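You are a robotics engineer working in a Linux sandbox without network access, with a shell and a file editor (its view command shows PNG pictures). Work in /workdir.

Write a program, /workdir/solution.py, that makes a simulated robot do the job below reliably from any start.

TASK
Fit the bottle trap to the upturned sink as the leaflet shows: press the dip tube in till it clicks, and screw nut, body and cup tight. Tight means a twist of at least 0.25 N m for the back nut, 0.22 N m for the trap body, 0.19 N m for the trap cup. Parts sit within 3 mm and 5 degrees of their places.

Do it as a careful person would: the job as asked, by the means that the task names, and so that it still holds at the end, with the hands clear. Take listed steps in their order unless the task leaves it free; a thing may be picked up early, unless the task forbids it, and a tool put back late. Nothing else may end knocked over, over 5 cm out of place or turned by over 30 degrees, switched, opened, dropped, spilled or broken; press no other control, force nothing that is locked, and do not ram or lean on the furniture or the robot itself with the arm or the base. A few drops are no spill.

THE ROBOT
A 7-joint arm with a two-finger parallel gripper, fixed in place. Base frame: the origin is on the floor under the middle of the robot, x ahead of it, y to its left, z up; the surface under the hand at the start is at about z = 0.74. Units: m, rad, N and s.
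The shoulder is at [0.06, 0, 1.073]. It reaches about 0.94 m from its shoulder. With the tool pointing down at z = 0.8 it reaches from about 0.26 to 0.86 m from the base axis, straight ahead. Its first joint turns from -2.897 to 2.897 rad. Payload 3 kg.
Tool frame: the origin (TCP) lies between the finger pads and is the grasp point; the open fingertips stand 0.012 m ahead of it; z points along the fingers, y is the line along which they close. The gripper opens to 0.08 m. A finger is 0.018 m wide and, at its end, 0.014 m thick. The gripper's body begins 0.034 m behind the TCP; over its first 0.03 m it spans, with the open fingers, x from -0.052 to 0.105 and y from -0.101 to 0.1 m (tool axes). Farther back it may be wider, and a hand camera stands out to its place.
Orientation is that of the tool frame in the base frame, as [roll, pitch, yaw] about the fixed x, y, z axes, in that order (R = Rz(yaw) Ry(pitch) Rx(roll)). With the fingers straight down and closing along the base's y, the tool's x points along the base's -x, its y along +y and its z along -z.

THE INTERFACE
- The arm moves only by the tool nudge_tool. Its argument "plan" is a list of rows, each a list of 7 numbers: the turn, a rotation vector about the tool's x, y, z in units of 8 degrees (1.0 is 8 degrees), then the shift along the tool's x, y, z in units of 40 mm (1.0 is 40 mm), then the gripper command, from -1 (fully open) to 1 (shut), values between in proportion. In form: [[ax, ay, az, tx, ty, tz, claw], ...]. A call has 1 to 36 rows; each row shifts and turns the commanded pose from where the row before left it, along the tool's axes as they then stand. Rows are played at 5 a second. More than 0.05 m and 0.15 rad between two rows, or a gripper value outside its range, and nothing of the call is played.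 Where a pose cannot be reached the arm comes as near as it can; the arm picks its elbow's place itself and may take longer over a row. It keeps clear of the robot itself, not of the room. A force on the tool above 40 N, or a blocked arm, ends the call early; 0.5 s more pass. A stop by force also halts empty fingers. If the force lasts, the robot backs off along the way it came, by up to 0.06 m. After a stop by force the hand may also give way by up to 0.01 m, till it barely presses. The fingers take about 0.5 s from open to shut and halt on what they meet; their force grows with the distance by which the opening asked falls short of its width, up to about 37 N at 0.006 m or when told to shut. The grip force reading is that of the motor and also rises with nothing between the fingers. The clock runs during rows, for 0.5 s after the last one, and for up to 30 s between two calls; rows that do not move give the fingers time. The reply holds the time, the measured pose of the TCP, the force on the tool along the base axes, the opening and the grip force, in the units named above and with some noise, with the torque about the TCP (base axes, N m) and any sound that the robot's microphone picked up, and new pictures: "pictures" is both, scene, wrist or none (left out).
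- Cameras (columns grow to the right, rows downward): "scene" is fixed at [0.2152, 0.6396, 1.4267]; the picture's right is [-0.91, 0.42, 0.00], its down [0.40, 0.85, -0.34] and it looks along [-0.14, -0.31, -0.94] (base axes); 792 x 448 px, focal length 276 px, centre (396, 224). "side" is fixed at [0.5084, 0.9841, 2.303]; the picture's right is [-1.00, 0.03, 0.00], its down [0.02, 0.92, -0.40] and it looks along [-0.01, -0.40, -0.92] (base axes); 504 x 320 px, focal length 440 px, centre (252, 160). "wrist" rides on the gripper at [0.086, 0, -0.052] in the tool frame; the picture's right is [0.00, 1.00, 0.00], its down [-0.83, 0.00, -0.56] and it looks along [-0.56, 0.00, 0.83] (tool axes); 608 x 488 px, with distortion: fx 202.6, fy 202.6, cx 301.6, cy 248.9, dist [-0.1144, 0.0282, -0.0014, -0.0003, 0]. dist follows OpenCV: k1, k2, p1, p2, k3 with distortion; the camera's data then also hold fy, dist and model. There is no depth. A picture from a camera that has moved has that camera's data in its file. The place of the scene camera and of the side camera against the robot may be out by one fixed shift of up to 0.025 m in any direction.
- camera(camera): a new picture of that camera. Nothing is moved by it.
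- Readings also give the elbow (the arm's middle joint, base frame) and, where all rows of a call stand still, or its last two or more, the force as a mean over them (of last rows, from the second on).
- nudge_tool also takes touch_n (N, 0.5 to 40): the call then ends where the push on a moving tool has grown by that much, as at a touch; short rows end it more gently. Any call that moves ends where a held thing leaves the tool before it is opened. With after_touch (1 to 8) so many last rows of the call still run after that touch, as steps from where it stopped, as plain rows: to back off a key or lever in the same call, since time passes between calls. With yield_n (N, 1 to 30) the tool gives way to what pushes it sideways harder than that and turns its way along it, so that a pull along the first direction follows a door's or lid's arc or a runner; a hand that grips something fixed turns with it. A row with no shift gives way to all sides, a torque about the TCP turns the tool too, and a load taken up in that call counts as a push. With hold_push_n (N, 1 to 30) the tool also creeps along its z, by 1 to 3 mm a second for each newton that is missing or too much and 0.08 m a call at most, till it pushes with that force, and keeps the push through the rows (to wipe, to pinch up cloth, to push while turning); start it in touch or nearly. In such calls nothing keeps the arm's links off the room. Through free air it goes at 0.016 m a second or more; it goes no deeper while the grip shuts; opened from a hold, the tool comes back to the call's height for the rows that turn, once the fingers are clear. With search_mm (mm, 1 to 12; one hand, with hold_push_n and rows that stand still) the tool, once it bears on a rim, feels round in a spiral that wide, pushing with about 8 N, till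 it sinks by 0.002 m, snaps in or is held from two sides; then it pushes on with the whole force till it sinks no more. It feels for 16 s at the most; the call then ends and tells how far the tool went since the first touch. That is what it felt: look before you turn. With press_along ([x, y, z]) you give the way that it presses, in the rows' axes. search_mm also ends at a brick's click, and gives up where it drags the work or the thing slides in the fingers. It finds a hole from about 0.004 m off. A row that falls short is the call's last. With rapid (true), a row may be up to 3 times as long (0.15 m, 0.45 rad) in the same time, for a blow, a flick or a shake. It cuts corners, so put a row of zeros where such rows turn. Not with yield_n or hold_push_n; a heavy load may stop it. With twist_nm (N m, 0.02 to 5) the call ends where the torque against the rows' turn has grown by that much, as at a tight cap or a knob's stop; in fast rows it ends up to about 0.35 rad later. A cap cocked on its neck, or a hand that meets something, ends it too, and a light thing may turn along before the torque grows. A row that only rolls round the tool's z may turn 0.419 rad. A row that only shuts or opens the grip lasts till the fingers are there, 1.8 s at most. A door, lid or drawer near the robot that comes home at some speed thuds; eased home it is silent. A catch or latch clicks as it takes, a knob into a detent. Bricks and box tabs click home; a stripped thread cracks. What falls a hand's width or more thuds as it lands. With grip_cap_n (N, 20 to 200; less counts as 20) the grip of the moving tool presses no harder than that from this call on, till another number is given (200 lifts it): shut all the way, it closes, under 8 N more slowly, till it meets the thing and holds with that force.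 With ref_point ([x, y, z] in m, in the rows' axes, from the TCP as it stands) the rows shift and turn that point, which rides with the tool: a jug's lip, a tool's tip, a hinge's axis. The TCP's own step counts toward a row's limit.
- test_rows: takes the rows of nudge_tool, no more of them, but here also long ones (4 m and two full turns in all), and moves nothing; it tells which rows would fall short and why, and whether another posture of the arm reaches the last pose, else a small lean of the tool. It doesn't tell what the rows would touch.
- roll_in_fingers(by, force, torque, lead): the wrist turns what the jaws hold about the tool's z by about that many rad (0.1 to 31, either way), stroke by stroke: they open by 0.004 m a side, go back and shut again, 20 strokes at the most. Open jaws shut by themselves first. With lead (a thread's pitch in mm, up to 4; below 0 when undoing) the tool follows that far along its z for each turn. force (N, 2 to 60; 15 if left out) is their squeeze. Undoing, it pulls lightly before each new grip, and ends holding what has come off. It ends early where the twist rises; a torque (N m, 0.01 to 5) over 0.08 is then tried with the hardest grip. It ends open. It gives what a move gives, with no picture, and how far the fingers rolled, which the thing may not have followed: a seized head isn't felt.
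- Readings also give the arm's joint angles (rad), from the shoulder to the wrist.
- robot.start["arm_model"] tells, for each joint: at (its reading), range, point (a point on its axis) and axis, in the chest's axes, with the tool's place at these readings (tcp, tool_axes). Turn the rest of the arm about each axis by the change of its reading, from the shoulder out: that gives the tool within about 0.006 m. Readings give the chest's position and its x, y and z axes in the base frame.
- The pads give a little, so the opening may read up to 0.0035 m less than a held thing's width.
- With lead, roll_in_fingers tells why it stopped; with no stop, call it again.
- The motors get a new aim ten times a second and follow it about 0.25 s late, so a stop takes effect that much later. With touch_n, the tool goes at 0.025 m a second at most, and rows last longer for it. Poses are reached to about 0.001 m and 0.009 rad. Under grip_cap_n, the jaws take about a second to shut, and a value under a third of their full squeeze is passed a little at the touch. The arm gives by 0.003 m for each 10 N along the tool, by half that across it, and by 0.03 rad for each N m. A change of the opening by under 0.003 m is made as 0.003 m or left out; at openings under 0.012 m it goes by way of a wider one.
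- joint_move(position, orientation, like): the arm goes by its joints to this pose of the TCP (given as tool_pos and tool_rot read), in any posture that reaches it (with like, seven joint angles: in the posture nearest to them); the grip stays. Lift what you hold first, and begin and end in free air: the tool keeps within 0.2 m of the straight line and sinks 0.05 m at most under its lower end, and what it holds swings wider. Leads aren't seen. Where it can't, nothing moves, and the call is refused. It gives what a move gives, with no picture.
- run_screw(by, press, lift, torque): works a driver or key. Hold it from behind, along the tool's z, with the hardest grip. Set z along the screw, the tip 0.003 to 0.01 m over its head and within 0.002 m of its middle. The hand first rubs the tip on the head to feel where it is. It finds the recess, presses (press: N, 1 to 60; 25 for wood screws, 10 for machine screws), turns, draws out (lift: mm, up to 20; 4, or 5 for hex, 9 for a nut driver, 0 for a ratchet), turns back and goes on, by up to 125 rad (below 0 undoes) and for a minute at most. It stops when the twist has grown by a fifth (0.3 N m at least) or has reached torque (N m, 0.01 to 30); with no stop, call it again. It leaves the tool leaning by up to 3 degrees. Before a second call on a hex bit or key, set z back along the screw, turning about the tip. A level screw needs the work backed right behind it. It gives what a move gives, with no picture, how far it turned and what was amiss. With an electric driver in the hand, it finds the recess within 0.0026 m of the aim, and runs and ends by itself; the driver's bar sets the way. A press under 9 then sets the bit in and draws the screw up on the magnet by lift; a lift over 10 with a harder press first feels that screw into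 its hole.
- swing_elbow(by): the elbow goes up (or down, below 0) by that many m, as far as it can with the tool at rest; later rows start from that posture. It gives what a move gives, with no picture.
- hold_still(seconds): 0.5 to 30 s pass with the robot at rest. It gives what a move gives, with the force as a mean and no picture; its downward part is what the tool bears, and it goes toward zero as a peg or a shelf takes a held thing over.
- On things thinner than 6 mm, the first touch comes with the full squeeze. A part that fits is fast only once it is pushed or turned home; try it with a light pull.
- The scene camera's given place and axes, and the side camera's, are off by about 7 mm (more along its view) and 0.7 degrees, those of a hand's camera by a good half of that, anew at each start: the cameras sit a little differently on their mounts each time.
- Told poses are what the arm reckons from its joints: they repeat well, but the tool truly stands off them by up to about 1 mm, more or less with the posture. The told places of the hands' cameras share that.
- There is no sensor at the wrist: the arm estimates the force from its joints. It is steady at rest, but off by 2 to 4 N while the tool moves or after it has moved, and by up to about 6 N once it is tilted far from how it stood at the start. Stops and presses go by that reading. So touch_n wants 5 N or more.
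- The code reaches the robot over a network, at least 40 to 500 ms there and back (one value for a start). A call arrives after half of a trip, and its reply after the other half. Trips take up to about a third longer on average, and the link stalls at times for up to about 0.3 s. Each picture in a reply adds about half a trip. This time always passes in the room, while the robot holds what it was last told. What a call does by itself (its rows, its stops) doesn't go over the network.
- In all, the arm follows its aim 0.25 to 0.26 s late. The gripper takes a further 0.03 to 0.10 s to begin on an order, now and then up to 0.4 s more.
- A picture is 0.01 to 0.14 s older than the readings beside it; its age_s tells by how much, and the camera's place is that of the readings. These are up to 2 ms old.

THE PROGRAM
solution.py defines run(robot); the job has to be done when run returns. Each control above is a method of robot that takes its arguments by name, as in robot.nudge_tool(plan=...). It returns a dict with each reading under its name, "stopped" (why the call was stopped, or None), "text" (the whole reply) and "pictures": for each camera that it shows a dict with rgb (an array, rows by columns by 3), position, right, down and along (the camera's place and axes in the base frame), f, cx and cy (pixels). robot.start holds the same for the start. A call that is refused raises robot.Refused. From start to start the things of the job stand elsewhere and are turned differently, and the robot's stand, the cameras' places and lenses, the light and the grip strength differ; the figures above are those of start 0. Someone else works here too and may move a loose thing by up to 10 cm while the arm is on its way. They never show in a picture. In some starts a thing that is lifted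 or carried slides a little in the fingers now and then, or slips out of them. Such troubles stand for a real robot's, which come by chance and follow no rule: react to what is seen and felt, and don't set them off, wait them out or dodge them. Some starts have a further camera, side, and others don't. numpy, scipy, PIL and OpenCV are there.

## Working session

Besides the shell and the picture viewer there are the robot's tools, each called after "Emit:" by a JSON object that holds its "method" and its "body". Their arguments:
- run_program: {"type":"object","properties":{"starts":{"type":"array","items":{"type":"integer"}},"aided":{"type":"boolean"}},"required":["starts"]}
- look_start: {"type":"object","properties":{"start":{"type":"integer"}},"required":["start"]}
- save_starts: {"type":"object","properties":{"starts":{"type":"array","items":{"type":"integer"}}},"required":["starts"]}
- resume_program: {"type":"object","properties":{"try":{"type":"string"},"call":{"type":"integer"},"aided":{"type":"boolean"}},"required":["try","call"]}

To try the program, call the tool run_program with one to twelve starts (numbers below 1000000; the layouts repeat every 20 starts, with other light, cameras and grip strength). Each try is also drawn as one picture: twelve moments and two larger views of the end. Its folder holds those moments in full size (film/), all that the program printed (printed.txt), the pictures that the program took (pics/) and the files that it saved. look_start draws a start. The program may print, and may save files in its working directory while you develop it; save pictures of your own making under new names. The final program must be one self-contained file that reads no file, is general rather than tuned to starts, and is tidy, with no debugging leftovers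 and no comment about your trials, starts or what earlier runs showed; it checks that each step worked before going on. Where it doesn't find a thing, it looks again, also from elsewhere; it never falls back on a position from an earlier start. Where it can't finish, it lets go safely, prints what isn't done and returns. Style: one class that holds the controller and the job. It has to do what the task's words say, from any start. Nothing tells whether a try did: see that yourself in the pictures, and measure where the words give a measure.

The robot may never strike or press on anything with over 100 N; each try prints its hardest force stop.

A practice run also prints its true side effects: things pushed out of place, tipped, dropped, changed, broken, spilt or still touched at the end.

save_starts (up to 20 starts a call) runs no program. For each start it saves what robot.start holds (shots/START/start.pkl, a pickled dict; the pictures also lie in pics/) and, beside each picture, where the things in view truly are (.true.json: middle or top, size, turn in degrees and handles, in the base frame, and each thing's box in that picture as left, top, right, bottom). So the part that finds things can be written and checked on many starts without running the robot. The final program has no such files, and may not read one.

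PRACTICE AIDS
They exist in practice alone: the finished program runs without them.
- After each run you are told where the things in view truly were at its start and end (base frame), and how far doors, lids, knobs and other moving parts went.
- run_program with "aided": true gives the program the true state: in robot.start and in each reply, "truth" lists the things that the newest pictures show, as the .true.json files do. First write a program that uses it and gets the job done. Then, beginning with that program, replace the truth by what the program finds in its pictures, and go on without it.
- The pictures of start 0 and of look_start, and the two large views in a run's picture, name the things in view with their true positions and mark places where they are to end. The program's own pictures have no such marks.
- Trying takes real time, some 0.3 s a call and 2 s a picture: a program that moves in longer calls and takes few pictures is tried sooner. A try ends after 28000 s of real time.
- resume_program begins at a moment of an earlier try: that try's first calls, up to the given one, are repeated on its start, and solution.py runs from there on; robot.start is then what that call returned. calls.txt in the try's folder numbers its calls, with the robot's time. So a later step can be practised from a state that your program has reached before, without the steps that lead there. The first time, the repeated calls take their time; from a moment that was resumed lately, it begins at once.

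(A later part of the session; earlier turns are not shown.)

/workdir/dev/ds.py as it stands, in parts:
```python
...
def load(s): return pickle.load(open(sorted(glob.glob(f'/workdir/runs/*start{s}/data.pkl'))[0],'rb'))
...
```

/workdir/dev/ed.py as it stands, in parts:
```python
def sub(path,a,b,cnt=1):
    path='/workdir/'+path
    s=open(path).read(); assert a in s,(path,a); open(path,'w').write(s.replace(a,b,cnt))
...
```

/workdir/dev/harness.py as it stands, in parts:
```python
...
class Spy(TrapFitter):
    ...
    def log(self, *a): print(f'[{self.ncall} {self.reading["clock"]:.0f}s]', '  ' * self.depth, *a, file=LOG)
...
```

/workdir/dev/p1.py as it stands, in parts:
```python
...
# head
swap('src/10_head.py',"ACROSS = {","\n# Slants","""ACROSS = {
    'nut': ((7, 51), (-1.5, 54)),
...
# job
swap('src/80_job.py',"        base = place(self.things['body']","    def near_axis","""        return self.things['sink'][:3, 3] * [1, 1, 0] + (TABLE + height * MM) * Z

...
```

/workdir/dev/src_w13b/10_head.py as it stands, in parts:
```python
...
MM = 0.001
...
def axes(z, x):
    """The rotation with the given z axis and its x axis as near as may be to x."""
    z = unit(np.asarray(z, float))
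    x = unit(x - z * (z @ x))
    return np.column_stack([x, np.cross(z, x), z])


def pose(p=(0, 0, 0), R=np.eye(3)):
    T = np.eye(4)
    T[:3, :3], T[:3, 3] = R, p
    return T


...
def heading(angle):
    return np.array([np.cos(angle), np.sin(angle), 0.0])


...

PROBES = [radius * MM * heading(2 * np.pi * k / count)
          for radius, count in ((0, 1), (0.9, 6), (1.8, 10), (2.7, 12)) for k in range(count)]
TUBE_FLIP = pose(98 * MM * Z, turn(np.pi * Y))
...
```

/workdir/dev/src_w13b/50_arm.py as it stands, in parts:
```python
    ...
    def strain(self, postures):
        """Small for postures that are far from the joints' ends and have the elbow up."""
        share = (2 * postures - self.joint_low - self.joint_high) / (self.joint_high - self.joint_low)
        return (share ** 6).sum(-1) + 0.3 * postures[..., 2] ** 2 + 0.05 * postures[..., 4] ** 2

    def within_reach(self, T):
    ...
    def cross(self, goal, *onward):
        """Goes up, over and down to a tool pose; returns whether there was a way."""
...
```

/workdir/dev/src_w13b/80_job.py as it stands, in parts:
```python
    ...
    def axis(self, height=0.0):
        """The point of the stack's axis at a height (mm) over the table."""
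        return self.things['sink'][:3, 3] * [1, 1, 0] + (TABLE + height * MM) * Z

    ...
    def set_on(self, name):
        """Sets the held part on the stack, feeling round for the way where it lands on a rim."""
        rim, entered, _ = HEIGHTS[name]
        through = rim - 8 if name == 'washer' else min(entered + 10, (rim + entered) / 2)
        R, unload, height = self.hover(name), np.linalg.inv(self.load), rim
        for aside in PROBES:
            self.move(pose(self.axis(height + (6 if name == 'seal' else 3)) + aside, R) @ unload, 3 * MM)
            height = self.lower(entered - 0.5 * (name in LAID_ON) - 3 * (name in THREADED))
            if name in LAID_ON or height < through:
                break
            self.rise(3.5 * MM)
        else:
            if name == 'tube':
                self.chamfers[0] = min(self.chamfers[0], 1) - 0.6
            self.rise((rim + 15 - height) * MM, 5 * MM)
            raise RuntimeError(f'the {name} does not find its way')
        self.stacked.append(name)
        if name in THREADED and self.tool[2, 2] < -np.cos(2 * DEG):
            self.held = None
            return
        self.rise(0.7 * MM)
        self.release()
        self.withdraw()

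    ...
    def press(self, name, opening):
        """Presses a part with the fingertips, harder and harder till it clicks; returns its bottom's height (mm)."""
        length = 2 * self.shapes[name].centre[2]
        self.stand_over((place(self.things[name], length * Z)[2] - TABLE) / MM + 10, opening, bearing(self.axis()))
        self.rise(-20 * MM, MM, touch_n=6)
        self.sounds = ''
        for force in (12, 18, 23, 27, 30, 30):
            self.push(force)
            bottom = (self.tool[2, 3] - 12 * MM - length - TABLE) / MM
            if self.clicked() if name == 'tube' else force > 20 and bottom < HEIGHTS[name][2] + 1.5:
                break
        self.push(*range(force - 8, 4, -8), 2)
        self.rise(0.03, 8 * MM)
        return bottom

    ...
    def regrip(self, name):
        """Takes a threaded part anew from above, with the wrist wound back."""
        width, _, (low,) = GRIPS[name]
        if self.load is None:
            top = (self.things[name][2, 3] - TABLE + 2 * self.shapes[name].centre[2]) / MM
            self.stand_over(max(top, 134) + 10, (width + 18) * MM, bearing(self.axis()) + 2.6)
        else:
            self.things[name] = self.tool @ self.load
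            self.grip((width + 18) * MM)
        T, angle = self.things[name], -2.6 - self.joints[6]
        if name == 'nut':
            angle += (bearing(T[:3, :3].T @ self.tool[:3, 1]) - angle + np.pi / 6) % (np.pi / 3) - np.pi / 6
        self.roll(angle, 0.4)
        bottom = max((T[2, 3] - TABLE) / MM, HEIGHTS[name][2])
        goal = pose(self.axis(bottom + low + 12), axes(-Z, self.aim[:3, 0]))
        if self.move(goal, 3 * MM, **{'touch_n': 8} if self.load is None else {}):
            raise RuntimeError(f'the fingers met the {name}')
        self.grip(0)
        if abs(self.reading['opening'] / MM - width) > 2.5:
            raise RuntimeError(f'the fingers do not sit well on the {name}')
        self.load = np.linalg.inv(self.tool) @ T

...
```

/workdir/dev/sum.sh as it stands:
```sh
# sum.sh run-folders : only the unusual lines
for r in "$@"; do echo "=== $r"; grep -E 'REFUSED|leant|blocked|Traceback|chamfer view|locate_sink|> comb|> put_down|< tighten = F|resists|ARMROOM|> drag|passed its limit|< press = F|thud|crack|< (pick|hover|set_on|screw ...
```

```bash
cd /workdir; cat > /tmp/e.py <<'EOF'
import sys; sys.path.insert(0,'dev')
from ed import *
sub('src/50_arm.py','''        return (share ** 6).sum(-1) + 0.3 * postures[..., 2] ** 2 + 0.05 * postures[..., 4] ** 2
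''','''        swung = postures[..., 2] ** 2
        return (share ** 6).sum(-1) + 0.3 * swung + 2 * swung ** 3 + 0.05 * postures[..., 4] ** 2
''')
sub('src/80_job.py','for force in (12, 18, 23, 27, 30, 30):','for force in (5, 9, 13, 18, 23, 27, 30, 30):')
sub('src/80_job.py','''        goal = pose(self.axis(bottom + low + 12), axes(-Z, self.aim[:3, 0]))
''','''        over_collar = 1.2 * (name == 'body')
        goal = pose(self.axis(bottom + low + 12 + over_collar), axes(-Z, self.aim[:3, 0]))
''')
EOF
python /tmp/e.py; awk 'length>120{print FILENAME": "FNR}' src/*.py; sh dev/mk.sh; df -h /workdir | tail -1; du -sh runs
```

```text
/dev/vda        252G   29G   53G  36% /
28G	runs
```

Emit:
{"method": "run_program", "body": {"starts": [62,63,64,65,66,67,68,69,70,71,72,73]}}

```text
start 62: the program ran to its end; ended at 994 s after 453 calls; force stops 0; side effects: none; picture: runs/055_start62/film.png
truly, at the start (base frame, m): upturned steel sink middle [0.371, 0.442, 0.807], turned -45.0 degrees; rubber seal middle [0.149, 0.628, 0.762], turned -51.0 degrees; plastic washer middle [0.08, 0.713, 0.762], turned -51.0 degrees; stepped gasket middle [0.205, 0.706, 0.757], turned 142.0 degrees; back nut middle [0.245, 0.611, 0.759], turned 132.0 degrees; trap body middle [0.517, 0.331, 0.772], turned -142.0 degrees; dip tube middle [0.542, 0.235, 0.764], turned -159.0 degrees; trap cup middle [0.728, 0.204, 0.778], turned -89.0 degrees; parts board middle [0.103, 0.661, 0.75], turned -51.0 degrees
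truly, at the end (base frame, m): upturned steel sink middle [0.373, 0.443, 0.807], turned -43.0 degrees; rubber seal middle [0.373, 0.443, 0.83], turned -129.0 degrees; plastic washer middle [0.372, 0.443, 0.835], turned -30.0 degrees; back nut middle [0.373, 0.443, 0.844], turned -84.0 degrees; trap body middle [0.376, 0.43, 0.909], turned -77.0 degrees; trap cup middle [0.373, 0.443, 0.97], turned 165.0 degrees; leaflet middle [0.544, 0.693, 0.873], turned -59.0 degrees
seal: fitted
washer: fitted
nut: fitted
gasket: fitted
body: fitted
tube: fitted
cup: fitted
calls 453 pics 86 clock 993.4 real 1593

start 63: the program ran to its end; ended at 940 s after 467 calls; force stops 0; side effects: none; picture: runs/055_start63/film.png
truly, at the start (base frame, m): upturned steel sink middle [0.513, 0.371, 0.807], turned -41.0 degrees; rubber seal middle [0.326, 0.552, 0.762], turned -51.0 degrees; plastic washer middle [0.257, 0.638, 0.762], turned -51.0 degrees; stepped gasket middle [0.189, 0.577, 0.757], turned -38.0 degrees; back nut middle [0.312, 0.438, 0.757], turned 35.0 degrees; trap body middle [0.936, 0.147, 0.77], turned -64.0 degrees; dip tube middle [0.647, 0.189, 0.765], turned -42.0 degrees; trap cup middle [0.821, 0.216, 0.778], turned -11.0 degrees; parts board middle [0.28, 0.586, 0.75], turned -51.0 degrees
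truly, at the end (base frame, m): upturned steel sink middle [0.514, 0.372, 0.807], turned -39.0 degrees; rubber seal middle [0.514, 0.371, 0.83], turned -124.0 degrees; back nut middle [0.514, 0.372, 0.844], turned -106.0 degrees; trap body middle [0.512, 0.358, 0.909], turned -100.0 degrees; trap cup middle [0.514, 0.372, 0.969], turned -157.0 degrees
seal: fitted
washer: fitted
nut: fitted
gasket: fitted
body: fitted
tube: fitted
cup: fitted
calls 467 pics 78 clock 939.6 real 1538

start 64: the program ran to its end; ended at 1005 s after 450 calls; force stops 0; side effects: none; picture: runs/055_start64/film.png
truly, at the start (base frame, m): upturned steel sink middle [0.347, 0.353, 0.807], turned 55.0 degrees; rubber seal middle [0.149, 0.583, 0.762], turned -55.0 degrees; plastic washer middle [0.086, 0.674, 0.762], turned -55.0 degrees; stepped gasket middle [0.122, 0.733, 0.757], turned 123.0 degrees; back nut middle [0.236, 0.702, 0.756], turned -76.0 degrees; trap body middle [0.501, 0.156, 0.777], turned -10.0 degrees; dip tube middle [0.613, 0.233, 0.765], turned -11.0 degrees; trap cup middle [0.692, 0.185, 0.778], turned -53.0 degrees; leaflet middle [0.627, 0.523, 0.873], turned -45.0 degrees; parts board middle [0.577, 0.137, 0.761], turned -39.0 degrees
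truly, at the end (base frame, m): upturned steel sink middle [0.346, 0.353, 0.807], turned 56.0 degrees; rubber seal middle [0.346, 0.353, 0.83], turned -136.0 degrees; plastic washer middle [0.346, 0.353, 0.835], turned -37.0 degrees; back nut middle [0.346, 0.353, 0.844], turned -81.0 degrees; trap body middle [0.348, 0.34, 0.909], turned -80.0 degrees; trap cup middle [0.346, 0.353, 0.969], turned -171.0 degrees
seal: fitted
washer: fitted
nut: fitted
gasket: fitted
body: fitted
tube: fitted
cup: fitted
calls 450 pics 84 clock 1004.6 real 1527

start 65: the program ran to its end; ended at 844 s after 404 calls; force stops 0; side effects: none; picture: runs/055_start65/film.png
truly, at the start (base frame, m): upturned steel sink middle [0.455, 0.368, 0.807], turned 126.0 degrees; rubber seal middle [0.288, 0.592, 0.762], turned -44.0 degrees; plastic washer middle [0.209, 0.669, 0.762], turned -44.0 degrees; stepped gasket middle [0.162, 0.593, 0.757], turned -137.0 degrees; back nut middle [0.228, 0.788, 0.759], turned -104.0 degrees; trap body middle [0.644, 0.18, 0.777], turned 86.0 degrees; dip tube middle [0.696, 0.302, 0.765], turned -40.0 degrees; trap cup middle [0.77, 0.211, 0.778], turned -175.0 degrees
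truly, at the end (base frame, m): upturned steel sink middle [0.454, 0.368, 0.807], turned 126.0 degrees; rubber seal middle [0.454, 0.369, 0.83], turned -125.0 degrees; back nut middle [0.454, 0.368, 0.844], turned -142.0 degrees; trap body middle [0.452, 0.355, 0.909], turned -100.0 degrees; trap cup middle [0.454, 0.368, 0.969], turned 45.0 degrees
seal: fitted
washer: fitted
nut: fitted
gasket: fitted
body: fitted
tube: fitted
cup: fitted
calls 404 pics 79 clock 844.3 real 1329

start 66: the program ran to its end; ended at 1093 s after 478 calls; force stops 0; side effects: none; picture: runs/055_start66/film.png
truly, at the start (base frame, m): upturned steel sink middle [0.495, 0.426, 0.807], turned 37.0 degrees; rubber seal middle [0.325, 0.63, 0.762], turned -48.0 degrees; plastic washer middle [0.251, 0.712, 0.762], turned -48.0 degrees; stepped gasket middle [0.168, 0.699, 0.757], turned 120.0 degrees; back nut middle [0.221, 0.783, 0.759], turned 131.0 degrees; trap body middle [0.648, 0.167, 0.777], turned -5.0 degrees; dip tube middle [0.885, 0.264, 0.765], turned 37.0 degrees; trap cup middle [0.774, 0.134, 0.778], turned 129.0 degrees; parts board middle [0.277, 0.661, 0.75], turned -48.0 degrees
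truly, at the end (base frame, m): upturned steel sink middle [0.494, 0.426, 0.807], turned 37.0 degrees; rubber seal middle [0.494, 0.427, 0.83], turned -142.0 degrees; plastic washer middle [0.493, 0.426, 0.835], turned -49.0 degrees; back nut middle [0.494, 0.426, 0.844], turned -160.0 degrees; trap body middle [0.49, 0.413, 0.909], turned -106.0 degrees; trap cup middle [0.494, 0.426, 0.97], turned 21.0 degrees
seal: fitted
washer: fitted
nut: fitted
gasket: fitted
body: fitted
tube: the held thing left the tool; the commanded pose is now the measured one
tube: fitted
cup: fitted
calls 478 pics 94 clock 1092.6 real 1619

start 67: the program ran to its end; ended at 892 s after 430 calls; force stops 0; side effects: none; picture: runs/055_start67/film.png
truly, at the start (base frame, m): upturned steel sink middle [0.298, 0.383, 0.807], turned -46.0 degrees; rubber seal middle [0.165, 0.65, 0.762], turned -49.0 degrees; plastic washer middle [0.093, 0.734, 0.762], turned -49.0 degrees; stepped gasket middle [0.154, 0.834, 0.757], turned -139.0 degrees; back nut middle [0.26, 0.758, 0.755], turned 59.0 degrees; trap body middle [0.537, 0.299, 0.777], turned -77.0 degrees; dip tube middle [0.774, 0.214, 0.764], turned -161.0 degrees; trap cup middle [0.687, 0.189, 0.778], turned -137.0 degrees; parts board middle [0.118, 0.682, 0.75], turned -49.0 degrees
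truly, at the end (base frame, m): upturned steel sink middle [0.299, 0.383, 0.807], turned -46.0 degrees; rubber seal middle [0.299, 0.383, 0.83], turned -112.0 degrees; back nut middle [0.299, 0.383, 0.844], turned 0.0 degrees; trap body middle [0.301, 0.369, 0.909], turned -80.0 degrees; trap cup middle [0.299, 0.383, 0.969], turned 122.0 degrees
seal: fitted
washer: fitted
nut: fitted
gasket: fitted
body: fitted
tube: fitted
cup: fitted
calls 430 pics 85 clock 891.5 real 1370

start 68: the program ran to its end; ended at 923 s after 461 calls; force stops 0; side effects: none; picture: runs/055_start68/film.png
truly, at the start (base frame, m): upturned steel sink middle [0.473, 0.375, 0.807], turned -44.0 degrees; rubber seal middle [0.3, 0.54, 0.762], turned -47.0 degrees; plastic washer middle [0.226, 0.621, 0.762], turned -47.0 degrees; stepped gasket middle [0.183, 0.512, 0.757], turned 4.0 degrees; back nut middle [0.376, 0.654, 0.758], turned 138.0 degrees; trap body middle [0.643, 0.257, 0.771], turned 77.0 degrees; dip tube middle [0.636, 0.115, 0.765], turned 91.0 degrees; trap cup middle [0.75, 0.106, 0.778], turned 148.0 degrees; parts board middle [0.704, 0.11, 0.761], turned -45.0 degrees
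truly, at the end (base frame, m): upturned steel sink middle [0.474, 0.376, 0.807], turned -44.0 degrees; rubber seal middle [0.473, 0.377, 0.83], turned -132.0 degrees; back nut middle [0.474, 0.376, 0.844], turned -105.0 degrees; trap body middle [0.464, 0.368, 0.909], turned -140.0 degrees; dip tube middle [0.474, 0.376, 0.936], turned -48.0 degrees; trap cup middle [0.474, 0.376, 0.969], turned 29.0 degrees; leaflet middle [0.698, 0.546, 0.873], turned -41.0 degrees
seal: fitted
washer: fitted
nut: fitted
gasket: fitted
body: the fingers do not sit well on the body
body: fitted
tube: fitted
cup: fitted
calls 461 pics 88 clock 923.3 real 1541

start 69: the program ran to its end; ended at 1232 s after 619 calls; force stops 0; side effects: none; picture: runs/055_start69/film.png
truly, at the start (base frame, m): upturned steel sink middle [0.394, 0.44, 0.807], turned -47.0 degrees; rubber seal middle [0.201, 0.597, 0.762], turned -51.0 degrees; plastic washer middle [0.132, 0.683, 0.762], turned -51.0 degrees; stepped gasket middle [0.182, 0.734, 0.757], turned 54.0 degrees; back nut middle [0.302, 0.634, 0.759], turned -71.0 degrees; trap body middle [0.513, 0.237, 0.775], turned -9.0 degrees; dip tube middle [0.648, 0.248, 0.765], turned 106.0 degrees; trap cup middle [0.767, 0.205, 0.778], turned -17.0 degrees; leaflet middle [0.578, 0.657, 0.873], turned -43.0 degrees; parts board middle [0.155, 0.63, 0.75], turned -51.0 degrees
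truly, at the end (base frame, m): upturned steel sink middle [0.395, 0.442, 0.807], turned -46.0 degrees; rubber seal middle [0.394, 0.442, 0.83], turned -113.0 degrees; plastic washer middle [0.394, 0.442, 0.835], turned -28.0 degrees; stepped gasket middle [0.395, 0.442, 0.873], turned 105.0 degrees; back nut middle [0.395, 0.442, 0.844], turned -46.0 degrees; trap body middle [0.387, 0.431, 0.909], turned -124.0 degrees; dip tube middle [0.395, 0.442, 0.936], turned 80.0 degrees; trap cup middle [0.395, 0.442, 0.969], turned -140.0 degrees; leaflet middle [0.578, 0.657, 0.873], turned -43.0 degrees
seal: fitted
washer: fitted
nut: the held thing left the tool; the commanded pose is now the measured one
nut: fitted
gasket: fitted
body: the held thing left the tool; the commanded pose is now the measured one
body: fitted
tube: the held thing left the tool; the commanded pose is now the measured one
tube: the tube is not seen in the hand
tube: fitted
cup: fitted
calls 619 pics 136 clock 1232.1 real 1725

start 70: the program ran to its end; ended at 978 s after 501 calls; force stops 0; side effects: none; picture: runs/055_start70/film.png
truly, at the start (base frame, m): upturned steel sink middle [0.46, 0.376, 0.807], turned 136.0 degrees; rubber seal middle [0.255, 0.579, 0.762], turned -41.0 degrees; plastic washer middle [0.172, 0.651, 0.762], turned -41.0 degrees; stepped gasket middle [0.217, 0.759, 0.757], turned -105.0 degrees; back nut middle [0.339, 0.548, 0.756], turned 60.0 degrees; trap body middle [0.499, 0.137, 0.776], turned -155.0 degrees; dip tube middle [0.581, 0.207, 0.764], turned 35.0 degrees; trap cup middle [0.799, 0.16, 0.778], turned -152.0 degrees; parts board middle [0.203, 0.604, 0.75], turned -41.0 degrees
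truly, at the end (base frame, m): upturned steel sink middle [0.46, 0.376, 0.807], turned 137.0 degrees; rubber seal middle [0.46, 0.375, 0.83], turned -140.0 degrees; back nut middle [0.46, 0.376, 0.844], turned -101.0 degrees; trap body middle [0.458, 0.362, 0.909], turned -100.0 degrees; trap cup middle [0.46, 0.376, 0.969], turned 84.0 degrees; leaflet middle [0.602, 0.625, 0.873], turned -45.0 degrees
seal: fitted
washer: fitted
nut: fitted
gasket: fitted
body: fitted
tube: fitted
cup: fitted
calls 501 pics 84 clock 978.1 real 1566

start 71: the program ran to its end; ended at 864 s after 430 calls; force stops 0; side effects: none; picture: runs/055_start71/film.png
truly, at the start (base frame, m): upturned steel sink middle [0.383, 0.415, 0.807], turned -52.0 degrees; rubber seal middle [0.23, 0.605, 0.762], turned -45.0 degrees; plastic washer middle [0.152, 0.682, 0.762], turned -45.0 degrees; stepped gasket middle [0.098, 0.598, 0.757], turned -86.0 degrees; back nut middle [0.12, 0.77, 0.756], turned -79.0 degrees; trap body middle [0.573, 0.228, 0.777], turned 58.0 degrees; dip tube middle [0.761, 0.121, 0.764], turned -170.0 degrees; trap cup middle [0.68, 0.131, 0.778], turned -115.0 degrees; parts board middle [0.639, 0.171, 0.761], turned -41.0 degrees
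truly, at the end (base frame, m): upturned steel sink middle [0.381, 0.417, 0.807], turned -51.0 degrees; rubber seal middle [0.381, 0.416, 0.83], turned -127.0 degrees; plastic washer middle [0.381, 0.416, 0.835], turned -23.0 degrees; back nut middle [0.381, 0.417, 0.844], turned -43.0 degrees; trap body middle [0.384, 0.403, 0.909], turned -80.0 degrees; trap cup middle [0.381, 0.417, 0.97], turned 129.0 degrees; leaflet middle [0.648, 0.561, 0.873], turned -48.0 degrees
seal: fitted
washer: fitted
nut: fitted
gasket: fitted
body: fitted
tube: fitted
cup: fitted
calls 430 pics 79 clock 863.6 real 1368

start 72: the program ran to its end; ended at 1054 s after 491 calls; force stops 0; side effects: none; picture: runs/055_start72/film.png
truly, at the start (base frame, m): upturned steel sink middle [0.491, 0.37, 0.807], turned -50.0 degrees; rubber seal middle [0.326, 0.587, 0.762], turned -47.0 degrees; plastic washer middle [0.251, 0.668, 0.762], turned -47.0 degrees; stepped gasket middle [0.251, 0.565, 0.757], turned -8.0 degrees; back nut middle [0.394, 0.684, 0.759], turned 178.0 degrees; trap body middle [0.666, 0.174, 0.777], turned 34.0 degrees; dip tube middle [0.858, 0.29, 0.752], turned -114.0 degrees; trap cup middle [0.774, 0.094, 0.778], turned -13.0 degrees; parts board middle [0.714, 0.15, 0.761], turned -41.0 degrees
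truly, at the end (base frame, m): upturned steel sink middle [0.493, 0.372, 0.807], turned -49.0 degrees; rubber seal middle [0.493, 0.372, 0.83], turned -129.0 degrees; plastic washer middle [0.492, 0.372, 0.835], turned -45.0 degrees; stepped gasket middle [0.493, 0.373, 0.872], turned 31.0 degrees; back nut middle [0.493, 0.372, 0.844], turned -106.0 degrees; trap body middle [0.49, 0.359, 0.909], turned -100.0 degrees; dip tube middle [0.493, 0.372, 0.936], turned 125.0 degrees; trap cup middle [0.493, 0.372, 0.969], turned -179.0 degrees
seal: fitted
washer: fitted
nut: the held thing left the tool; the commanded pose is now the measured one
nut: fitted
gasket: fitted
body: fitted
tube: fitted
cup: stopped in row 6: the held thing left the tool; the commanded pose is now the measured one
cup: stopped in row 6: the held thing left the tool; the commanded pose is now the measured one
cup: fitted
calls 491 pics 93 clock 1054.2 real 1569

start 73: the program ran to its end; ended at 997 s after 484 calls; force stops 1, the hardest at 46 N; side effects: none; picture: runs/055_start73/film.png
truly, at the start (base frame, m): upturned steel sink middle [0.441, 0.226, 0.807], turned -72.0 degrees; rubber seal middle [0.265, 0.466, 0.762], turned -38.0 degrees; plastic washer middle [0.179, 0.534, 0.762], turned -38.0 degrees; stepped gasket middle [0.155, 0.464, 0.757], turned 29.0 degrees; back nut middle [0.346, 0.503, 0.759], turned 29.0 degrees; trap body middle [0.7, 0.087, 0.777], turned -141.0 degrees; dip tube middle [0.61, 0.051, 0.765], turned -96.0 degrees; trap cup middle [0.855, 0.025, 0.778], turned -68.0 degrees; parts board middle [0.213, 0.488, 0.75], turned -38.0 degrees
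truly, at the end (base frame, m): upturned steel sink middle [0.442, 0.228, 0.807], turned -68.0 degrees; rubber seal middle [0.442, 0.227, 0.83], turned -154.0 degrees; plastic washer middle [0.441, 0.227, 0.835], turned -36.0 degrees; back nut middle [0.442, 0.228, 0.844], turned 82.0 degrees; trap body middle [0.435, 0.216, 0.909], turned -120.0 degrees; trap cup middle [0.442, 0.228, 0.969], turned 134.0 degrees
seal: fitted
washer: fitted
nut: the held thing left the tool; the commanded pose is now the measured one
nut: fitted
gasket: stopped in row 4: the force on the tool passed its limit at 46 N (the readings are from after the stop); the commanded pose is now the measured one
gasket: fitted
body: stopped in row 5: the held thing left the tool; the commanded pose is now the measured one
body: fitted
tube: fitted
cup: fitted
calls 484 pics 89 clock 996.6 real 1523
```

```bash
cd /workdir; du -sh runs/055_start62; cp -r src dev/src_w13c; sh dev/sum.sh runs/055_* 2>&1 | grep -v 'ARMROOM\|q [-0-9]\|> put_down' | cut -c1-150; f(){ awk -F'[][ ]' "\$2>=$2 && \$2<=$3" runs/$1/log.txt | sed 's/ q [-0-9. ]*/ /' | cut -c1-210; }; grep -B6 -A1 'passed its limit' runs/055_start73/log.txt | head -9 | sed 's/ q [-0-9. ]*/ /' | cut -c1-220;  grep -B9 'regrip = RAISED' runs/055_start68/log.txt | sed 's/ q [-0-9. ]*/ /' | cut -c1-220
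```

```text
37M	runs/055_start62
=== runs/055_start62
[349 765s]        < chamfer view = 1.101  (0s)
lowers: 133.500 x1, 98.000 x1, 103.000 x1, 132.000 x1, 127.000 x1, 149.000 x1, 209.500 x1,
=== runs/055_start63
[321 676s]        < chamfer view = 1.526  (0s)
lowers: 133.500 x1, 98.000 x1, 103.000 x2, 132.000 x1, 127.000 x1, 149.000 x16, 209.500 x1,
=== runs/055_start64
[213 482s]        REFUSED joint_move it found no way there; nothing moved
[324 728s]        < chamfer view = 0.002  (1s)
[348 772s]        < chamfer view = 1.481  (1s)
lowers: 133.500 x1, 98.000 x1, 103.000 x1, 132.000 x1, 127.000 x1, 149.000 x1, 209.500 x1,
=== runs/055_start65
[318 653s]        < chamfer view = 1.154  (1s)
lowers: 133.500 x1, 98.000 x1, 103.000 x1, 132.000 x1, 127.000 x1, 149.000 x1, 209.500 x1,
=== runs/055_start66
[297 679s]      < tighten = False  (29s)
[332 757s]      < measure_chamfer = RAISED RuntimeError('the held thing left the tool; the commanded pose is now the measured one')  (7s)
[360 810s]        < chamfer view = 0.214  (0s)
[385 863s]        < chamfer view = 1.187  (0s)
lowers: 133.500 x1, 98.000 x1, 103.000 x1, 132.000 x1, 127.000 x1, 149.000 x1, 209.500 x1,
=== runs/055_start67
[315 646s]        < chamfer view = 0.184  (1s)
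[341 692s]        < chamfer view = 1.206  (1s)
[341 692s]        REFUSED joint_move it found no way there; nothing moved
lowers: 133.500 x1, 98.000 x1, 103.000 x1, 132.000 x1, 127.000 x1, 149.000 x1, 209.500 x1,
=== runs/055_start68
[285 570s]    < screw = RAISED RuntimeError('the fingers do not sit well on the body')  (171s)
[341 686s]        < chamfer view = 0.072  (1s)
[366 726s]        < chamfer view = 1.200  (1s)
lowers: 133.500 x1, 98.000 x1, 103.000 x1, 132.000 x1, 127.000 x1, 149.000 x1, 209.500 x1,
=== runs/055_start69
[98 192s]      < hover = RAISED RuntimeError('the held thing left the tool; the commanded pose is now the measured one')  (3s)
[98 192s]    < set_on = RAISED RuntimeError('the held thing left the tool; the commanded pose is now the measured one')  (3s)
[280 550s]      < hover = RAISED RuntimeError('the held thing left the tool; the commanded pose is now the measured one')  (4s)
[280 550s]    < set_on = RAISED RuntimeError('the held thing left the tool; the commanded pose is now the measured one')  (4s)
[425 869s]        < chamfer view = 0.229  (0s)
[426 872s]      < put_down = RAISED RuntimeError('the held thing left the tool; the commanded pose is now the measured one')  (3s)
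[452 914s]        < chamfer view = 0.197  (1s)
[486 975s]      < pick = RAISED RuntimeError('the tube is not seen in the hand')  (10s)
[510 1016s]        < chamfer view = 1.391  (0s)
[510 1016s]        REFUSED joint_move it found no way there; nothing moved
lowers: 133.500 x1, 98.000 x1, 103.000 x1, 132.000 x1, 127.000 x1, 149.000 x4, 209.500 x1,
=== runs/055_start70
[308 644s]        < chamfer view = 0.000  (1s)
[333 691s]        < chamfer view = 1.794  (1s)
lowers: 133.500 x1, 98.000 x1, 103.000 x1, 132.000 x1, 127.000 x1, 149.000 x28, 209.500 x1,
=== runs/055_start71
[226 442s]        REFUSED joint_move it found no way there; nothing moved
[330 652s]        < chamfer view = 1.191  (1s)
lowers: 133.500 x1, 98.000 x1, 103.000 x1, 132.000 x1, 127.000 x1, 149.000 x1, 209.500 x1,
=== runs/055_start72
[98 197s]      < hover = RAISED RuntimeError('the held thing left the tool; the commanded pose is now the measured one')  (2s)
[98 197s]    < set_on = RAISED RuntimeError('the held thing left the tool; the commanded pose is now the measured one')  (2s)
[360 783s]        < chamfer view = 1.238  (0s)
[401 872s]      < pick = RAISED RuntimeError('stopped in row 6: the held thing left the tool; the commanded pose is now the measured one')  (7s)
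[415 897s]      < pick = RAISED RuntimeError('stopped in row 6: the held thing left the tool; the commanded pose is now the measured one')  (8s)
lowers: 133.500 x1, 98.000 x1, 103.000 x1, 132.000 x1, 127.000 x1, 149.000 x1, 209.500 x4,
=== runs/055_start73
[95 192s]      < hover = RAISED RuntimeError('the held thing left the tool; the commanded pose is now the measured one')  (2s)
[95 192s]    < set_on = RAISED RuntimeError('the held thing left the tool; the commanded pose is now the measured one')  (2s)
[225 452s]      < press = RAISED RuntimeError('stopped in row 4: the force on the tool passed its limit at 46 N (the readings are from after the stop)
[225 452s]    < seat_gasket = RAISED RuntimeError('stopped in row 4: the force on the tool passed its limit at 46 N (the readings are from after the s
[288 578s]      < pick = RAISED RuntimeError('stopped in row 5: the held thing left the tool; the commanded pose is now the measured one')  (13s)
[385 782s]        < chamfer view = 1.330  (0s)
lowers: 133.500 x1, 98.000 x1, 103.000 x1, 132.000 x1, 127.000 x1, 149.000 x1, 209.500 x4,
[219 441s]        . nudge 7 {'hold_push_n': 5} p [441.  227.3 893.6] e [0.4 0.3 0. ] F [-2.3 -3.   5.1] tz 0.10 op 23.8 
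[220 443s]        . nudge 7 {'hold_push_n': 9} p [441.  227.5 892.8] e [0.4 0.5 0. ] F [-1.8 -2.2  8.5] tz 0.10 op 23.8 
[221 445s]        . nudge 7 {'hold_push_n': 13} p [441.1 227.8 891.4] e [0.5 0.8 0. ] F [-2.  -2.3 12.9] tz 0.17 op 23.8 
[222 447s]        . nudge 7 {'hold_push_n': 18} p [441.6 228.1 890.2] e [1.  1.1 0. ] F [-4.2 -3.9 17.5] tz 0.19 op 23.8 
[223 449s]        . nudge 7 {'hold_push_n': 23} p [441.6 228.1 890.2] e [1.  1.1 0. ] F [-5.5 -4.8 22.5] tz 0.17 op 23.8 
[224 451s]        . nudge 7 {'hold_push_n': 15} p [441.5 228.  890.2] e [0.9 1.  0. ] F [-3.8 -3.2 15.2] tz 0.10 op 23.8 
[225 452s]        . nudge 7 {'hold_push_n': 7} p [441.  228.  890.5] e [0. 0. 0.] F [-0.7 -2.9 -0.2] tz 0.14 op 23.8 stopped in row 4: the force on the tool passed its limit at 46 N (the readings are from after the stop)
[225 452s]      < press = RAISED RuntimeError('stopped in row 4: the force on the tool passed its limit at 46 N (the readings are from after the stop); the commanded pose is now the measured one')  (98s)
[225 452s]    < seat_gasket = RAISED RuntimeError('stopped in row 4: the force on the tool passed its limit at 46 N (the readings are from after the stop); the commanded pose is now the measured one')  (98s)
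[279 552s]        . nudge 1  p [473.9 375.1 960.4] e [-0.2  0.1 -1.3] F [-1.2 -2.6 -0.3] tz -0.03 op 44.8 
[279 552s]      < regrip = None  (6s)
[280 561s]      . nudge 35 {'hold_push_n': 14, 'twist_nm': 0.38} p [474.3 375.1 958.2] e [0.2 0.1 0. ] F [-5.1 -7.1 13.3] tz 0.21 op 44.5 
[281 563s]      . nudge 7 {'hold_push_n': 2} p [474.3 375.1 958.2] e [0.2 0.1 0. ] F [-1.9 -4.2  1.5] tz 0.20 op 44.5 
[281 563s]      > regrip body
[282 565s]        . nudge 1  p [474.2 375.1 958.1] e [ 0.1  0.1 -0.1] F [-1.1 -2.9 -4.4] tz 0.13 op 63.5 
[283 568s]        . nudge 11  p [474.3 375.5 955.9] e [ 0.2  0.5 -2.3] F [-1.1  0.  -3.3] tz 0.06 op 63.5 
[284 568s]        . nudge 1  p [473.9 375.1 957.2] e [-0.2  0.1 -2.5] F [-0.6 -0.9 -2.5] tz 0.07 op 63.5 
[285 570s]        . nudge 1  p [473.7 375.3 957.1] e [-0.4  0.3 -2.6] F [-2.1 -0.7 -2.2] tz 0.01 op 54.5 
[285 570s]      < regrip = RAISED RuntimeError('the fingers do not sit well on the body')  (15s)
```

```bash
cd /workdir; for r in runs/04[4-9]_* runs/05[0-9]_*; do [ -f $r/log.txt ] && grep -H 'passed its limit' $r/log.txt | grep '\] *\. ' | grep -v REFUSED | sed 's/ p \[.*limit at/ limit/; s/(the readings.*//; s/runs.//; s/.log.txt//; s/   */ /g' ; done | cut -c1-150 | uniq | head -60
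```

```text
046_start34:[67 158s] . nudge 1 limit 40 N 
046_start35:[46 100s] . nudge 8 limit 40 N 
046_start35:[180 418s] . nudge 14 limit 40 N 
046_start37:[458 979s] . nudge 1 limit 40 N 
046_start38:[228 521s] . nudge 1 limit 40 N 
047_start32:[406 828s] . joint 0 limit 45 N 
047_start32:[409 833s] . joint 0 limit 57 N 
047_start32:[412 837s] . joint 0 limit 188 N 
047_start32:[415 840s] . joint 0 limit 158 N 
047_start32:[418 845s] . joint 0 limit 429 N 
047_start32:[421 848s] . joint 0 limit 257 N 
047_start32:[424 852s] . joint 0 limit 334 N 
047_start32:[427 856s] . joint 0 limit 164 N 
047_start34:[186 426s] . nudge 7 {'hold_push_n': 12} limit 40 N 
047_start35:[185 401s] . nudge 7 {'hold_push_n': 12} limit 40 N 
047_start39:[399 881s] . joint 0 limit 55 N 
047_start39:[402 885s] . joint 0 limit 70 N 
047_start39:[405 890s] . joint 0 limit 124 N 
047_start39:[408 894s] . joint 0 limit 121 N 
047_start39:[411 898s] . joint 0 limit 154 N 
047_start39:[414 902s] . joint 0 limit 116 N 
047_start39:[417 907s] . joint 0 limit 133 N 
050_start13:[120 226s] . nudge 1 limit 40 N 
050_start5:[38 85s] . nudge 1 limit 40 N 
050_start5:[76 156s] . nudge 1 limit 40 N 
050_start5:[115 228s] . nudge 1 limit 40 N 
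050_start9:[38 105s] . nudge 1 limit 40 N 
051_start13:[238 346s] . nudge 12 limit 40 N 
051_start13:[488 670s] . nudge 1 {'grip_cap_n': 20} limit 40 N 
051_start13:[611 833s] . nudge 1 limit 40 N 
051_start25:[351 530s] . nudge 1 limit 40 N 
051_start32:[39 83s] . nudge 1 limit 40 N 
051_start32:[290 420s] . nudge 12 limit 40 N 
051_start32:[633 875s] . nudge 1 {'grip_cap_n': 20} limit 40 N 
051_start5:[228 353s] . nudge 1 {'grip_cap_n': 20} limit 40 N 
051_start5:[394 587s] . nudge 12 limit 40 N 
051_start5:[403 598s] . nudge 1 limit 40 N 
051_start5:[529 774s] . nudge 1 {'grip_cap_n': 20} limit 40 N 
051_start5:[633 919s] . nudge 1 {'grip_cap_n': 20} limit 40 N 
051_start9:[290 509s] . nudge 12 limit 40 N 
052_start41:[201 485s] . nudge 7 {'hold_push_n': 12} limit 40 N 
052_start41:[464 1137s] . joint 0 limit 189 N 
052_start41:[718 1809s] . nudge 1 limit 40 N 
052_start44:[192 414s] . nudge 7 {'hold_push_n': 2} limit 40 N 
052_start48:[138 271s] . nudge 1 limit 40 N 
054_start57:[186 392s] . nudge 7 {'hold_push_n': 12} limit 40 N 
055_start73:[225 452s] . nudge 7 {'hold_push_n': 7} limit 46 N 
```

```bash
cd /workdir; f(){ awk -F'[][ ]' "\$2>=$2 && \$2<=$3" runs/$1/log.txt | sed 's/ q [-0-9. ]*/ /' | cut -c1-200; }; f 055_start70 333 430 | grep -v 'nudge 1  p\|nudge [0-9]*  p' | awk '/lower/{printf "%s ", $7; next} /touch_n/{next} {print}' | head -40; f 055_start69 470 490
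```

```text
[333 691s]        . nudge 1 {'pictures': 'wrist'} p [702.6   6.5 879.7] e [0.2 0.4 0.3] F [-0.3  0.6 -0.4] tz -0.30 op 23.2 
[333 691s]        < check_load view = None tube at [737.1   6.1 858.6] tilt 67.8 load [76.3 -0.3 46.2] axis [-89.1   0.6 -45.4] (0s)
[333 691s]        < chamfer view = 1.794  (1s)
[333 691s]      < measure_chamfer = 1.794  (19s)
[333 691s]    < fetch = None  (154s)
[333 691s]    > set_on tube
[333 691s]      > hover tube
[334 695s]        . joint 0  p [ 464.8  372.5 1111.6] e [-0.5  0.3  0.7] F [3.9 0.4 1.3] tz 0.05 op 23.2 
[335 696s]        . joint 0  p [ 465.1  372.1 1075.7] e [-0.2 -0.1 -0.2] F [ 2.1 -1.9  1.1] tz -0.09 op 23.2 
[336 696s]        . nudge 1 {'pictures': 'wrist'} p [ 464.9  372.2 1075.8] e [-0.4  0.  -0.1] F [ 1.9 -1.9  1. ] tz -0.13 op 23.2 
[336 696s]        < check_load view = None tube at [ 459.4  375.9 1036. ] tilt 1.0 load [76.2  0.6 46.2] axis [-89.1  -1.1 -45.4] (0s)
[336 696s]        < track_stack [view] = True sink at [459.8 375.8 807. ] tilt 0.0 axis [459.8 375.8 740. ] (0s)
[338 699s]        . nudge 1 {'pictures': 'wrist'} p [ 464.6  371.4 1054.8] e [-0.4 -0.2 -0. ] F [ 3.9 -0.1  2.2] tz 0.30 op 23.2 
[338 699s]        < check_load view = None tube at [ 459.5  375.6 1014.9] tilt 0.1 load [76.3  0.7 46.2] axis [-89.1  -1.3 -45.4] (0s)
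[338 699s]        < track_stack [view] = True sink at [459.8 375.8 807. ] tilt 0.0 axis [459.8 375.8 740. ] (0s)
[338 699s]      < hover = arr  (25s)
167.575 167.575 167.476 167.575 167.576 167.476 167.475 167.375 167.476 167.376 167.668 167.875 167.782 167.876 167.875 167.582 166.982 167.075 167.276 167.275 167.376 167.875 167.675 167.976 168.275 168.175 168.075 150.192 [425 816s]    < set_on = None  (250s)
[425 816s]    > seat_tube
[425 816s]      > press tube 0.012
[425 816s]        > stand_over 258.273 0.012 0.685
[428 820s]          . joint 0  p [ 464.3  353.6 1055.3] e [-0.4  0.5 -0.1] F [ 3.  -2.4 -0.3] tz -0.27 op 12.1 
[429 823s]          . joint 0  p [ 460.1  375.7 1084.9] e [ 0.3 -0.1  0.2] F [-0.1 -0.8 -1. ] tz -0.23 op 12.1 
[430 824s]          . joint 0  p [ 460.4  375.9 1010.8] e [0.6 0.1 0.5] F [ 0.4 -0.6  0.1] tz -0.04 op 12.1 
[470 949s]          . joint 0  p [591.7 255.5 907.8] e [ 0.2 -0.2  0.4] F [-0.1 -0.4 -0.3] tz 0.08 op 37.4 
[471 950s]          . nudge 1 {'pictures': 'wrist'} p [591.5 255.6 907.9] e [-0.  -0.1  0.5] F [-0.1 -0.5 -0.3] tz 0.10 op 37.4 
[472 953s]          . joint 0  p [591.5 239.  907.3] e [ 0.2 -0.2 -0.1] F [0.  0.4 0.3] tz 0.09 op 37.4 
[473 954s]          . nudge 1 {'pictures': 'wrist'} p [591.3 239.1 907.6] e [-0.  -0.1  0.2] F [0.4 0.5 0.4] tz 0.10 op 37.4 
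[473 954s]          < match tube = [0.391,[556.6 228.1 760.8]]  (1s)
[473 954s]        < look_closely = [0.390,[556.5 228.2 761. ]]  (6s)
[473 954s]        > look_closely tube [601.2 247.4 769.1]
[474 955s]          . joint 0  p [591.3 239.1 907.6] e [-0.  -0.1  0.2] F [0.4 0.5 0.1] tz 0.12 op 37.4 
[475 956s]          . nudge 1 {'pictures': 'wrist'} p [591.3 239.1 907.6] e [-0.  -0.1  0.2] F [0.4 0.5 0.1] tz 0.11 op 37.4 
[476 959s]          . joint 0  p [591.5 256.3 907.6] e [-0.   0.6  0.2] F [ 0.6 -0.1  0.5] tz 0.07 op 37.4 
[477 960s]          . nudge 1 {'pictures': 'wrist'} p [591.7 256.1 907.5] e [0.2 0.4 0.1] F [ 0.6 -0.4  0.5] tz 0.07 op 37.4 
[477 960s]          < match tube = [0.416,[556.7 227.9 761. ]]  (1s)
[477 960s]        < look_closely = [0.417,[556.7 228.  761.1]]  (4s)
[477 960s]      < locate = None tube at [601.1 247.7 770.6] tilt 97.7 (26s)
[477 960s]      < plan_grasp tube = plan(cost 1.7 slant 68 h 90 op 42 skew 0)  (0s)
[477 960s]      > pick tube plan(cost 1.7 slant 68 h 90 op 42 skew 0)
[478 962s]        . nudge 1  p [591.7 256.1 907.5] e [0.2 0.4 0.1] F [ 0.3 -0.4  0.4] tz 0.07 op 41.5 
[479 965s]        . joint 0  p [547.  223.6 831.8] e [ 0.2 -0.1 -0. ] F [-2.2  1.4 -1.3] tz -0.23 op 41.5 
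[480 966s]        . joint 0  p [547.  224.  802.4] e [0.2 0.3 0.6] F [-2.2  1.4  0.5] tz -0.11 op 41.5 
[481 967s]        . nudge 1 {'pictures': 'wrist'} p [546.8 224.  802.5] e [-0.   0.3  0.7] F [-2.2  1.4  0.4] tz -0.10 op 41.5 
[482 970s]        . nudge 11 {'touch_n': 8} p [560.7 230.2 774.2] e [-0.1  0.3  0.1] F [-1.2  1.6  0.3] tz -0.11 op 41.5 
[483 971s]        . nudge 5 {'touch_n': 8} p [562.6 231.1 771. ] e [0.  0.4 0.4] F [-2.1  1.2  0.2] tz -0.17 op 41.5 
[484 972s]        . nudge 1  p [562.6 231.1 771. ] e [0.  0.4 0.4] F [-2.   1.3  0. ] tz -0.17 op 23.2 
[485 974s]        . nudge 6  p [562.4 230.5 810.6] e [-0.2 -0.2  0. ] F [-2.9  2.4 -1.7] tz -0.37 op 23.2 
[486 975s]        . nudge 1 {'pictures': 'wrist'} p [562.4 230.6 810.6] e [-0.2 -0.1  0. ] F [-2.7  2.1 -1.6] tz -0.34 op 23.2 
[486 975s]        < check_load view = RAISED RuntimeError('the tube is not seen in the hand') tube at [600.3 247.5 810.3] tilt 97.7 load [81.4 -0.1 39.1] axis [-92.7   0.2 -37.5] (0s)
[486 975s]      < pick = RAISED RuntimeError('the tube is not seen in the hand')  (10s)
[486 975s]    < fetch = RAISED RuntimeError('the tube is not seen in the hand')  (81s)
[486 975s]    > let_go
[486 975s]      > put_down
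[486 975s]        < plan_rest = [[523.6 199.8 770.4],0]  (0s)
[487 976s]        . joint 0  p [523.4 199.6 800.1] e [-0.2 -0.2 -0.3] F [-1.6  0.9 -1.9] tz -0.12 op 23.2 
[488 977s]        . nudge 1 {'pictures': 'wrist'} p [523.6 199.6 800. ] e [-0.  -0.2 -0.4] F [-1.8  1.  -1.7] tz -0.12 op 23.2 
[488 977s]        < check_load view = None tube at [562.3 214.4 794.5] tilt 90.2 load [81.7 -0.2 39.2] axis [-92.7   0.3 -37.5] (0s)
[489 978s]        . nudge 1  p [523.8 199.6 795.5] e [ 0.5 -0.1  0.2] F [-2.1  2.1 -0.8] tz -0.05 op 23.2 
[490 980s]        . nudge 7 {'touch_n': 7} p [523.1 200.5 781.9] e [-0.2  0.7  0. ] F [-1.7  1.1 -0.4] tz -0.07 op 23.2 stopped in row 7: the force on the tool changed by as much as was asked; the com
```

```bash
cd /workdir; cat > dev/t62.py <<'EOF'
import glob,re,numpy as np,pickle,sys
sys.path.insert(0,'dev')
from scipy.spatial.transform import Rotation
PROBES=[r*np.array([np.cos(2*np.pi*k/c),np.sin(2*np.pi*k/c),0]) for r,c in ((0,1),(0.9,6),(1.8,10),(2.7,12)) for k in range(c)]
np.set_printoptions(precision=1,suppress=True,linewidth=200)
part=sys.argv[1]
for f in sorted(glob.glob('runs/05[2-9]_*/log.txt')+glob.glob('runs/049_*/log.txt')):
    L=open(f).read().split('\n'); cur=None
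    for l in L:
        if '> set_on '+part in l: cur=dict(low=[],load=None)
        elif cur is not None:
            if 'check_load' in l and ' load ' in l: cur['load']=l.split(' load ')[-1].split(' (')[0]; cur['call']=int(l[1:].split()[0])
            if '< lower' in l and 'RAISED' not in l: cur['low'].append(float(l.split('= ')[1].split()[0]))
            if '< set_on' in l:
                if len(cur['low'])>1 or len(sys.argv)>2 and cur['low']:
                    d=f[:-8]; R=None
                    for m in sorted(glob.glob(d+'/m*.pkl')):
                        M=pickle.load(open(m,'rb'))
                        if M['call']==cur['call']: R=Rotation.from_euler('xyz',M['reading']['tool_rot']).as_matrix(); n=m[-7:-4]
                    p=PROBES[len(cur['low'])-1]; side=R[:,1]; fwd=np.cross(side,[0,0,1]); fwd*=np.sign(fwd@R[:,2]) or 1
                    print(d[5:],n,len(cur['low']),'first %.1f last %.1f'%(cur['low'][0],cur['low'][-1]),'probe y %.1f fwd %.1f'%(p@side,p@fwd),p[:2],cur['load'],'RAISED' in l)
                cur=None
EOF
python dev/t62.py tube; echo; python dev/t62.py cup
```

```text
054_start56 082 15 first 170.0 last 153.6 probe y 1.6 fwd -0.9 [-0.6 -1.7] [75.7 -0.7 49.9] axis [-89.1   1.4 -45.4] False
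055_start63 069 16 first 167.2 last 150.2 probe y 1.2 fwd -1.4 [ 0.6 -1.7] [76.3 -0.9 46.1] axis [-89.1   1.9 -45.4] False
055_start69 127 4 first 164.9 last 149.1 probe y -0.5 fwd 0.8 [-0.4  0.8] [76.2 -0.  53.3] axis [-84.6   0.  -53.3] False
055_start70 075 28 first 167.6 last 150.2 probe y 1.1 fwd -2.4 [ 1.4 -2.3] [76.3  0.7 46.2] axis [-89.1  -1.3 -45.4] False

049_start34 086 3 first 216.7 last 212.2 probe y -0.7 fwd 0.6 [0.5 0.8] [-0.2 -0.  36.9] axis [  -0.   -0. -100.] False
052_start46 093 5 first 216.8 last 212.2 probe y 0.1 fwd -0.9 [-0.9  0. ] [ 0.1  0.1 37.6] axis [   0.    0. -100.] False
052_start47 086 6 first 216.3 last 211.5 probe y 0.8 fwd -0.5 [-0.5 -0.8] [-0.5  0.1 36.9] axis [   0.    0. -100.] False
054_start50 085 4 first 216.7 last 212.0 probe y -0.6 fwd -0.6 [-0.4  0.8] [-0.3  0.1 36.9] axis [   0.   -0. -100.] False
054_start51 077 6 first 216.6 last 211.9 probe y 0.6 fwd 0.6 [-0.5 -0.8] [ 0.2  0.2 37.3] axis [   0.    0. -100.] False
054_start54 086 3 first 216.4 last 211.7 probe y -0.7 fwd 0.6 [0.5 0.8] [-0.5 -0.1 37.2] axis [   0.    -0.1 -100. ] False
054_start57 079 6 first 216.6 last 211.8 probe y 0.7 fwd 0.6 [-0.5 -0.8] [-0.1  0.2 37. ] axis [   0.   -0. -100.] False
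055_start72 091 4 first 216.6 last 212.3 probe y -0.7 fwd -0.5 [-0.4  0.8] [-0.5  0.1 36.9] axis [   0.    -0.1 -100. ] False
055_start73 087 4 first 216.8 last 212.0 probe y -0.6 fwd -0.7 [-0.4  0.8] [-0.5  0.  36.8] axis [   0.    0. -100.] False
```

```bash
cd /workdir; cat > /tmp/e.py <<'EOF'
import sys; sys.path.insert(0,'dev')
from ed import *
sub('src/80_job.py','        for aside in PROBES:\n',"        for aside in PROBES * (1.4 if name == 'tube' else 1):\n")
sub('src/10_head.py','''PROBES = [radius * MM * heading(2 * np.pi * k / count)
          for radius, count in ((0, 1), (0.9, 6), (1.8, 10), (2.7, 12)) for k in range(count)]''','''PROBES = np.array([radius * MM * heading(2 * np.pi * k / count)
                   for radius, count in ((0, 1), (0.9, 6), (1.8, 10), (2.7, 12)) for k in range(count)])''')
EOF
python /tmp/e.py; awk 'length>120{print FILENAME": "FNR}' src/*.py; sh dev/mk.sh
```

```text
(no output)
```

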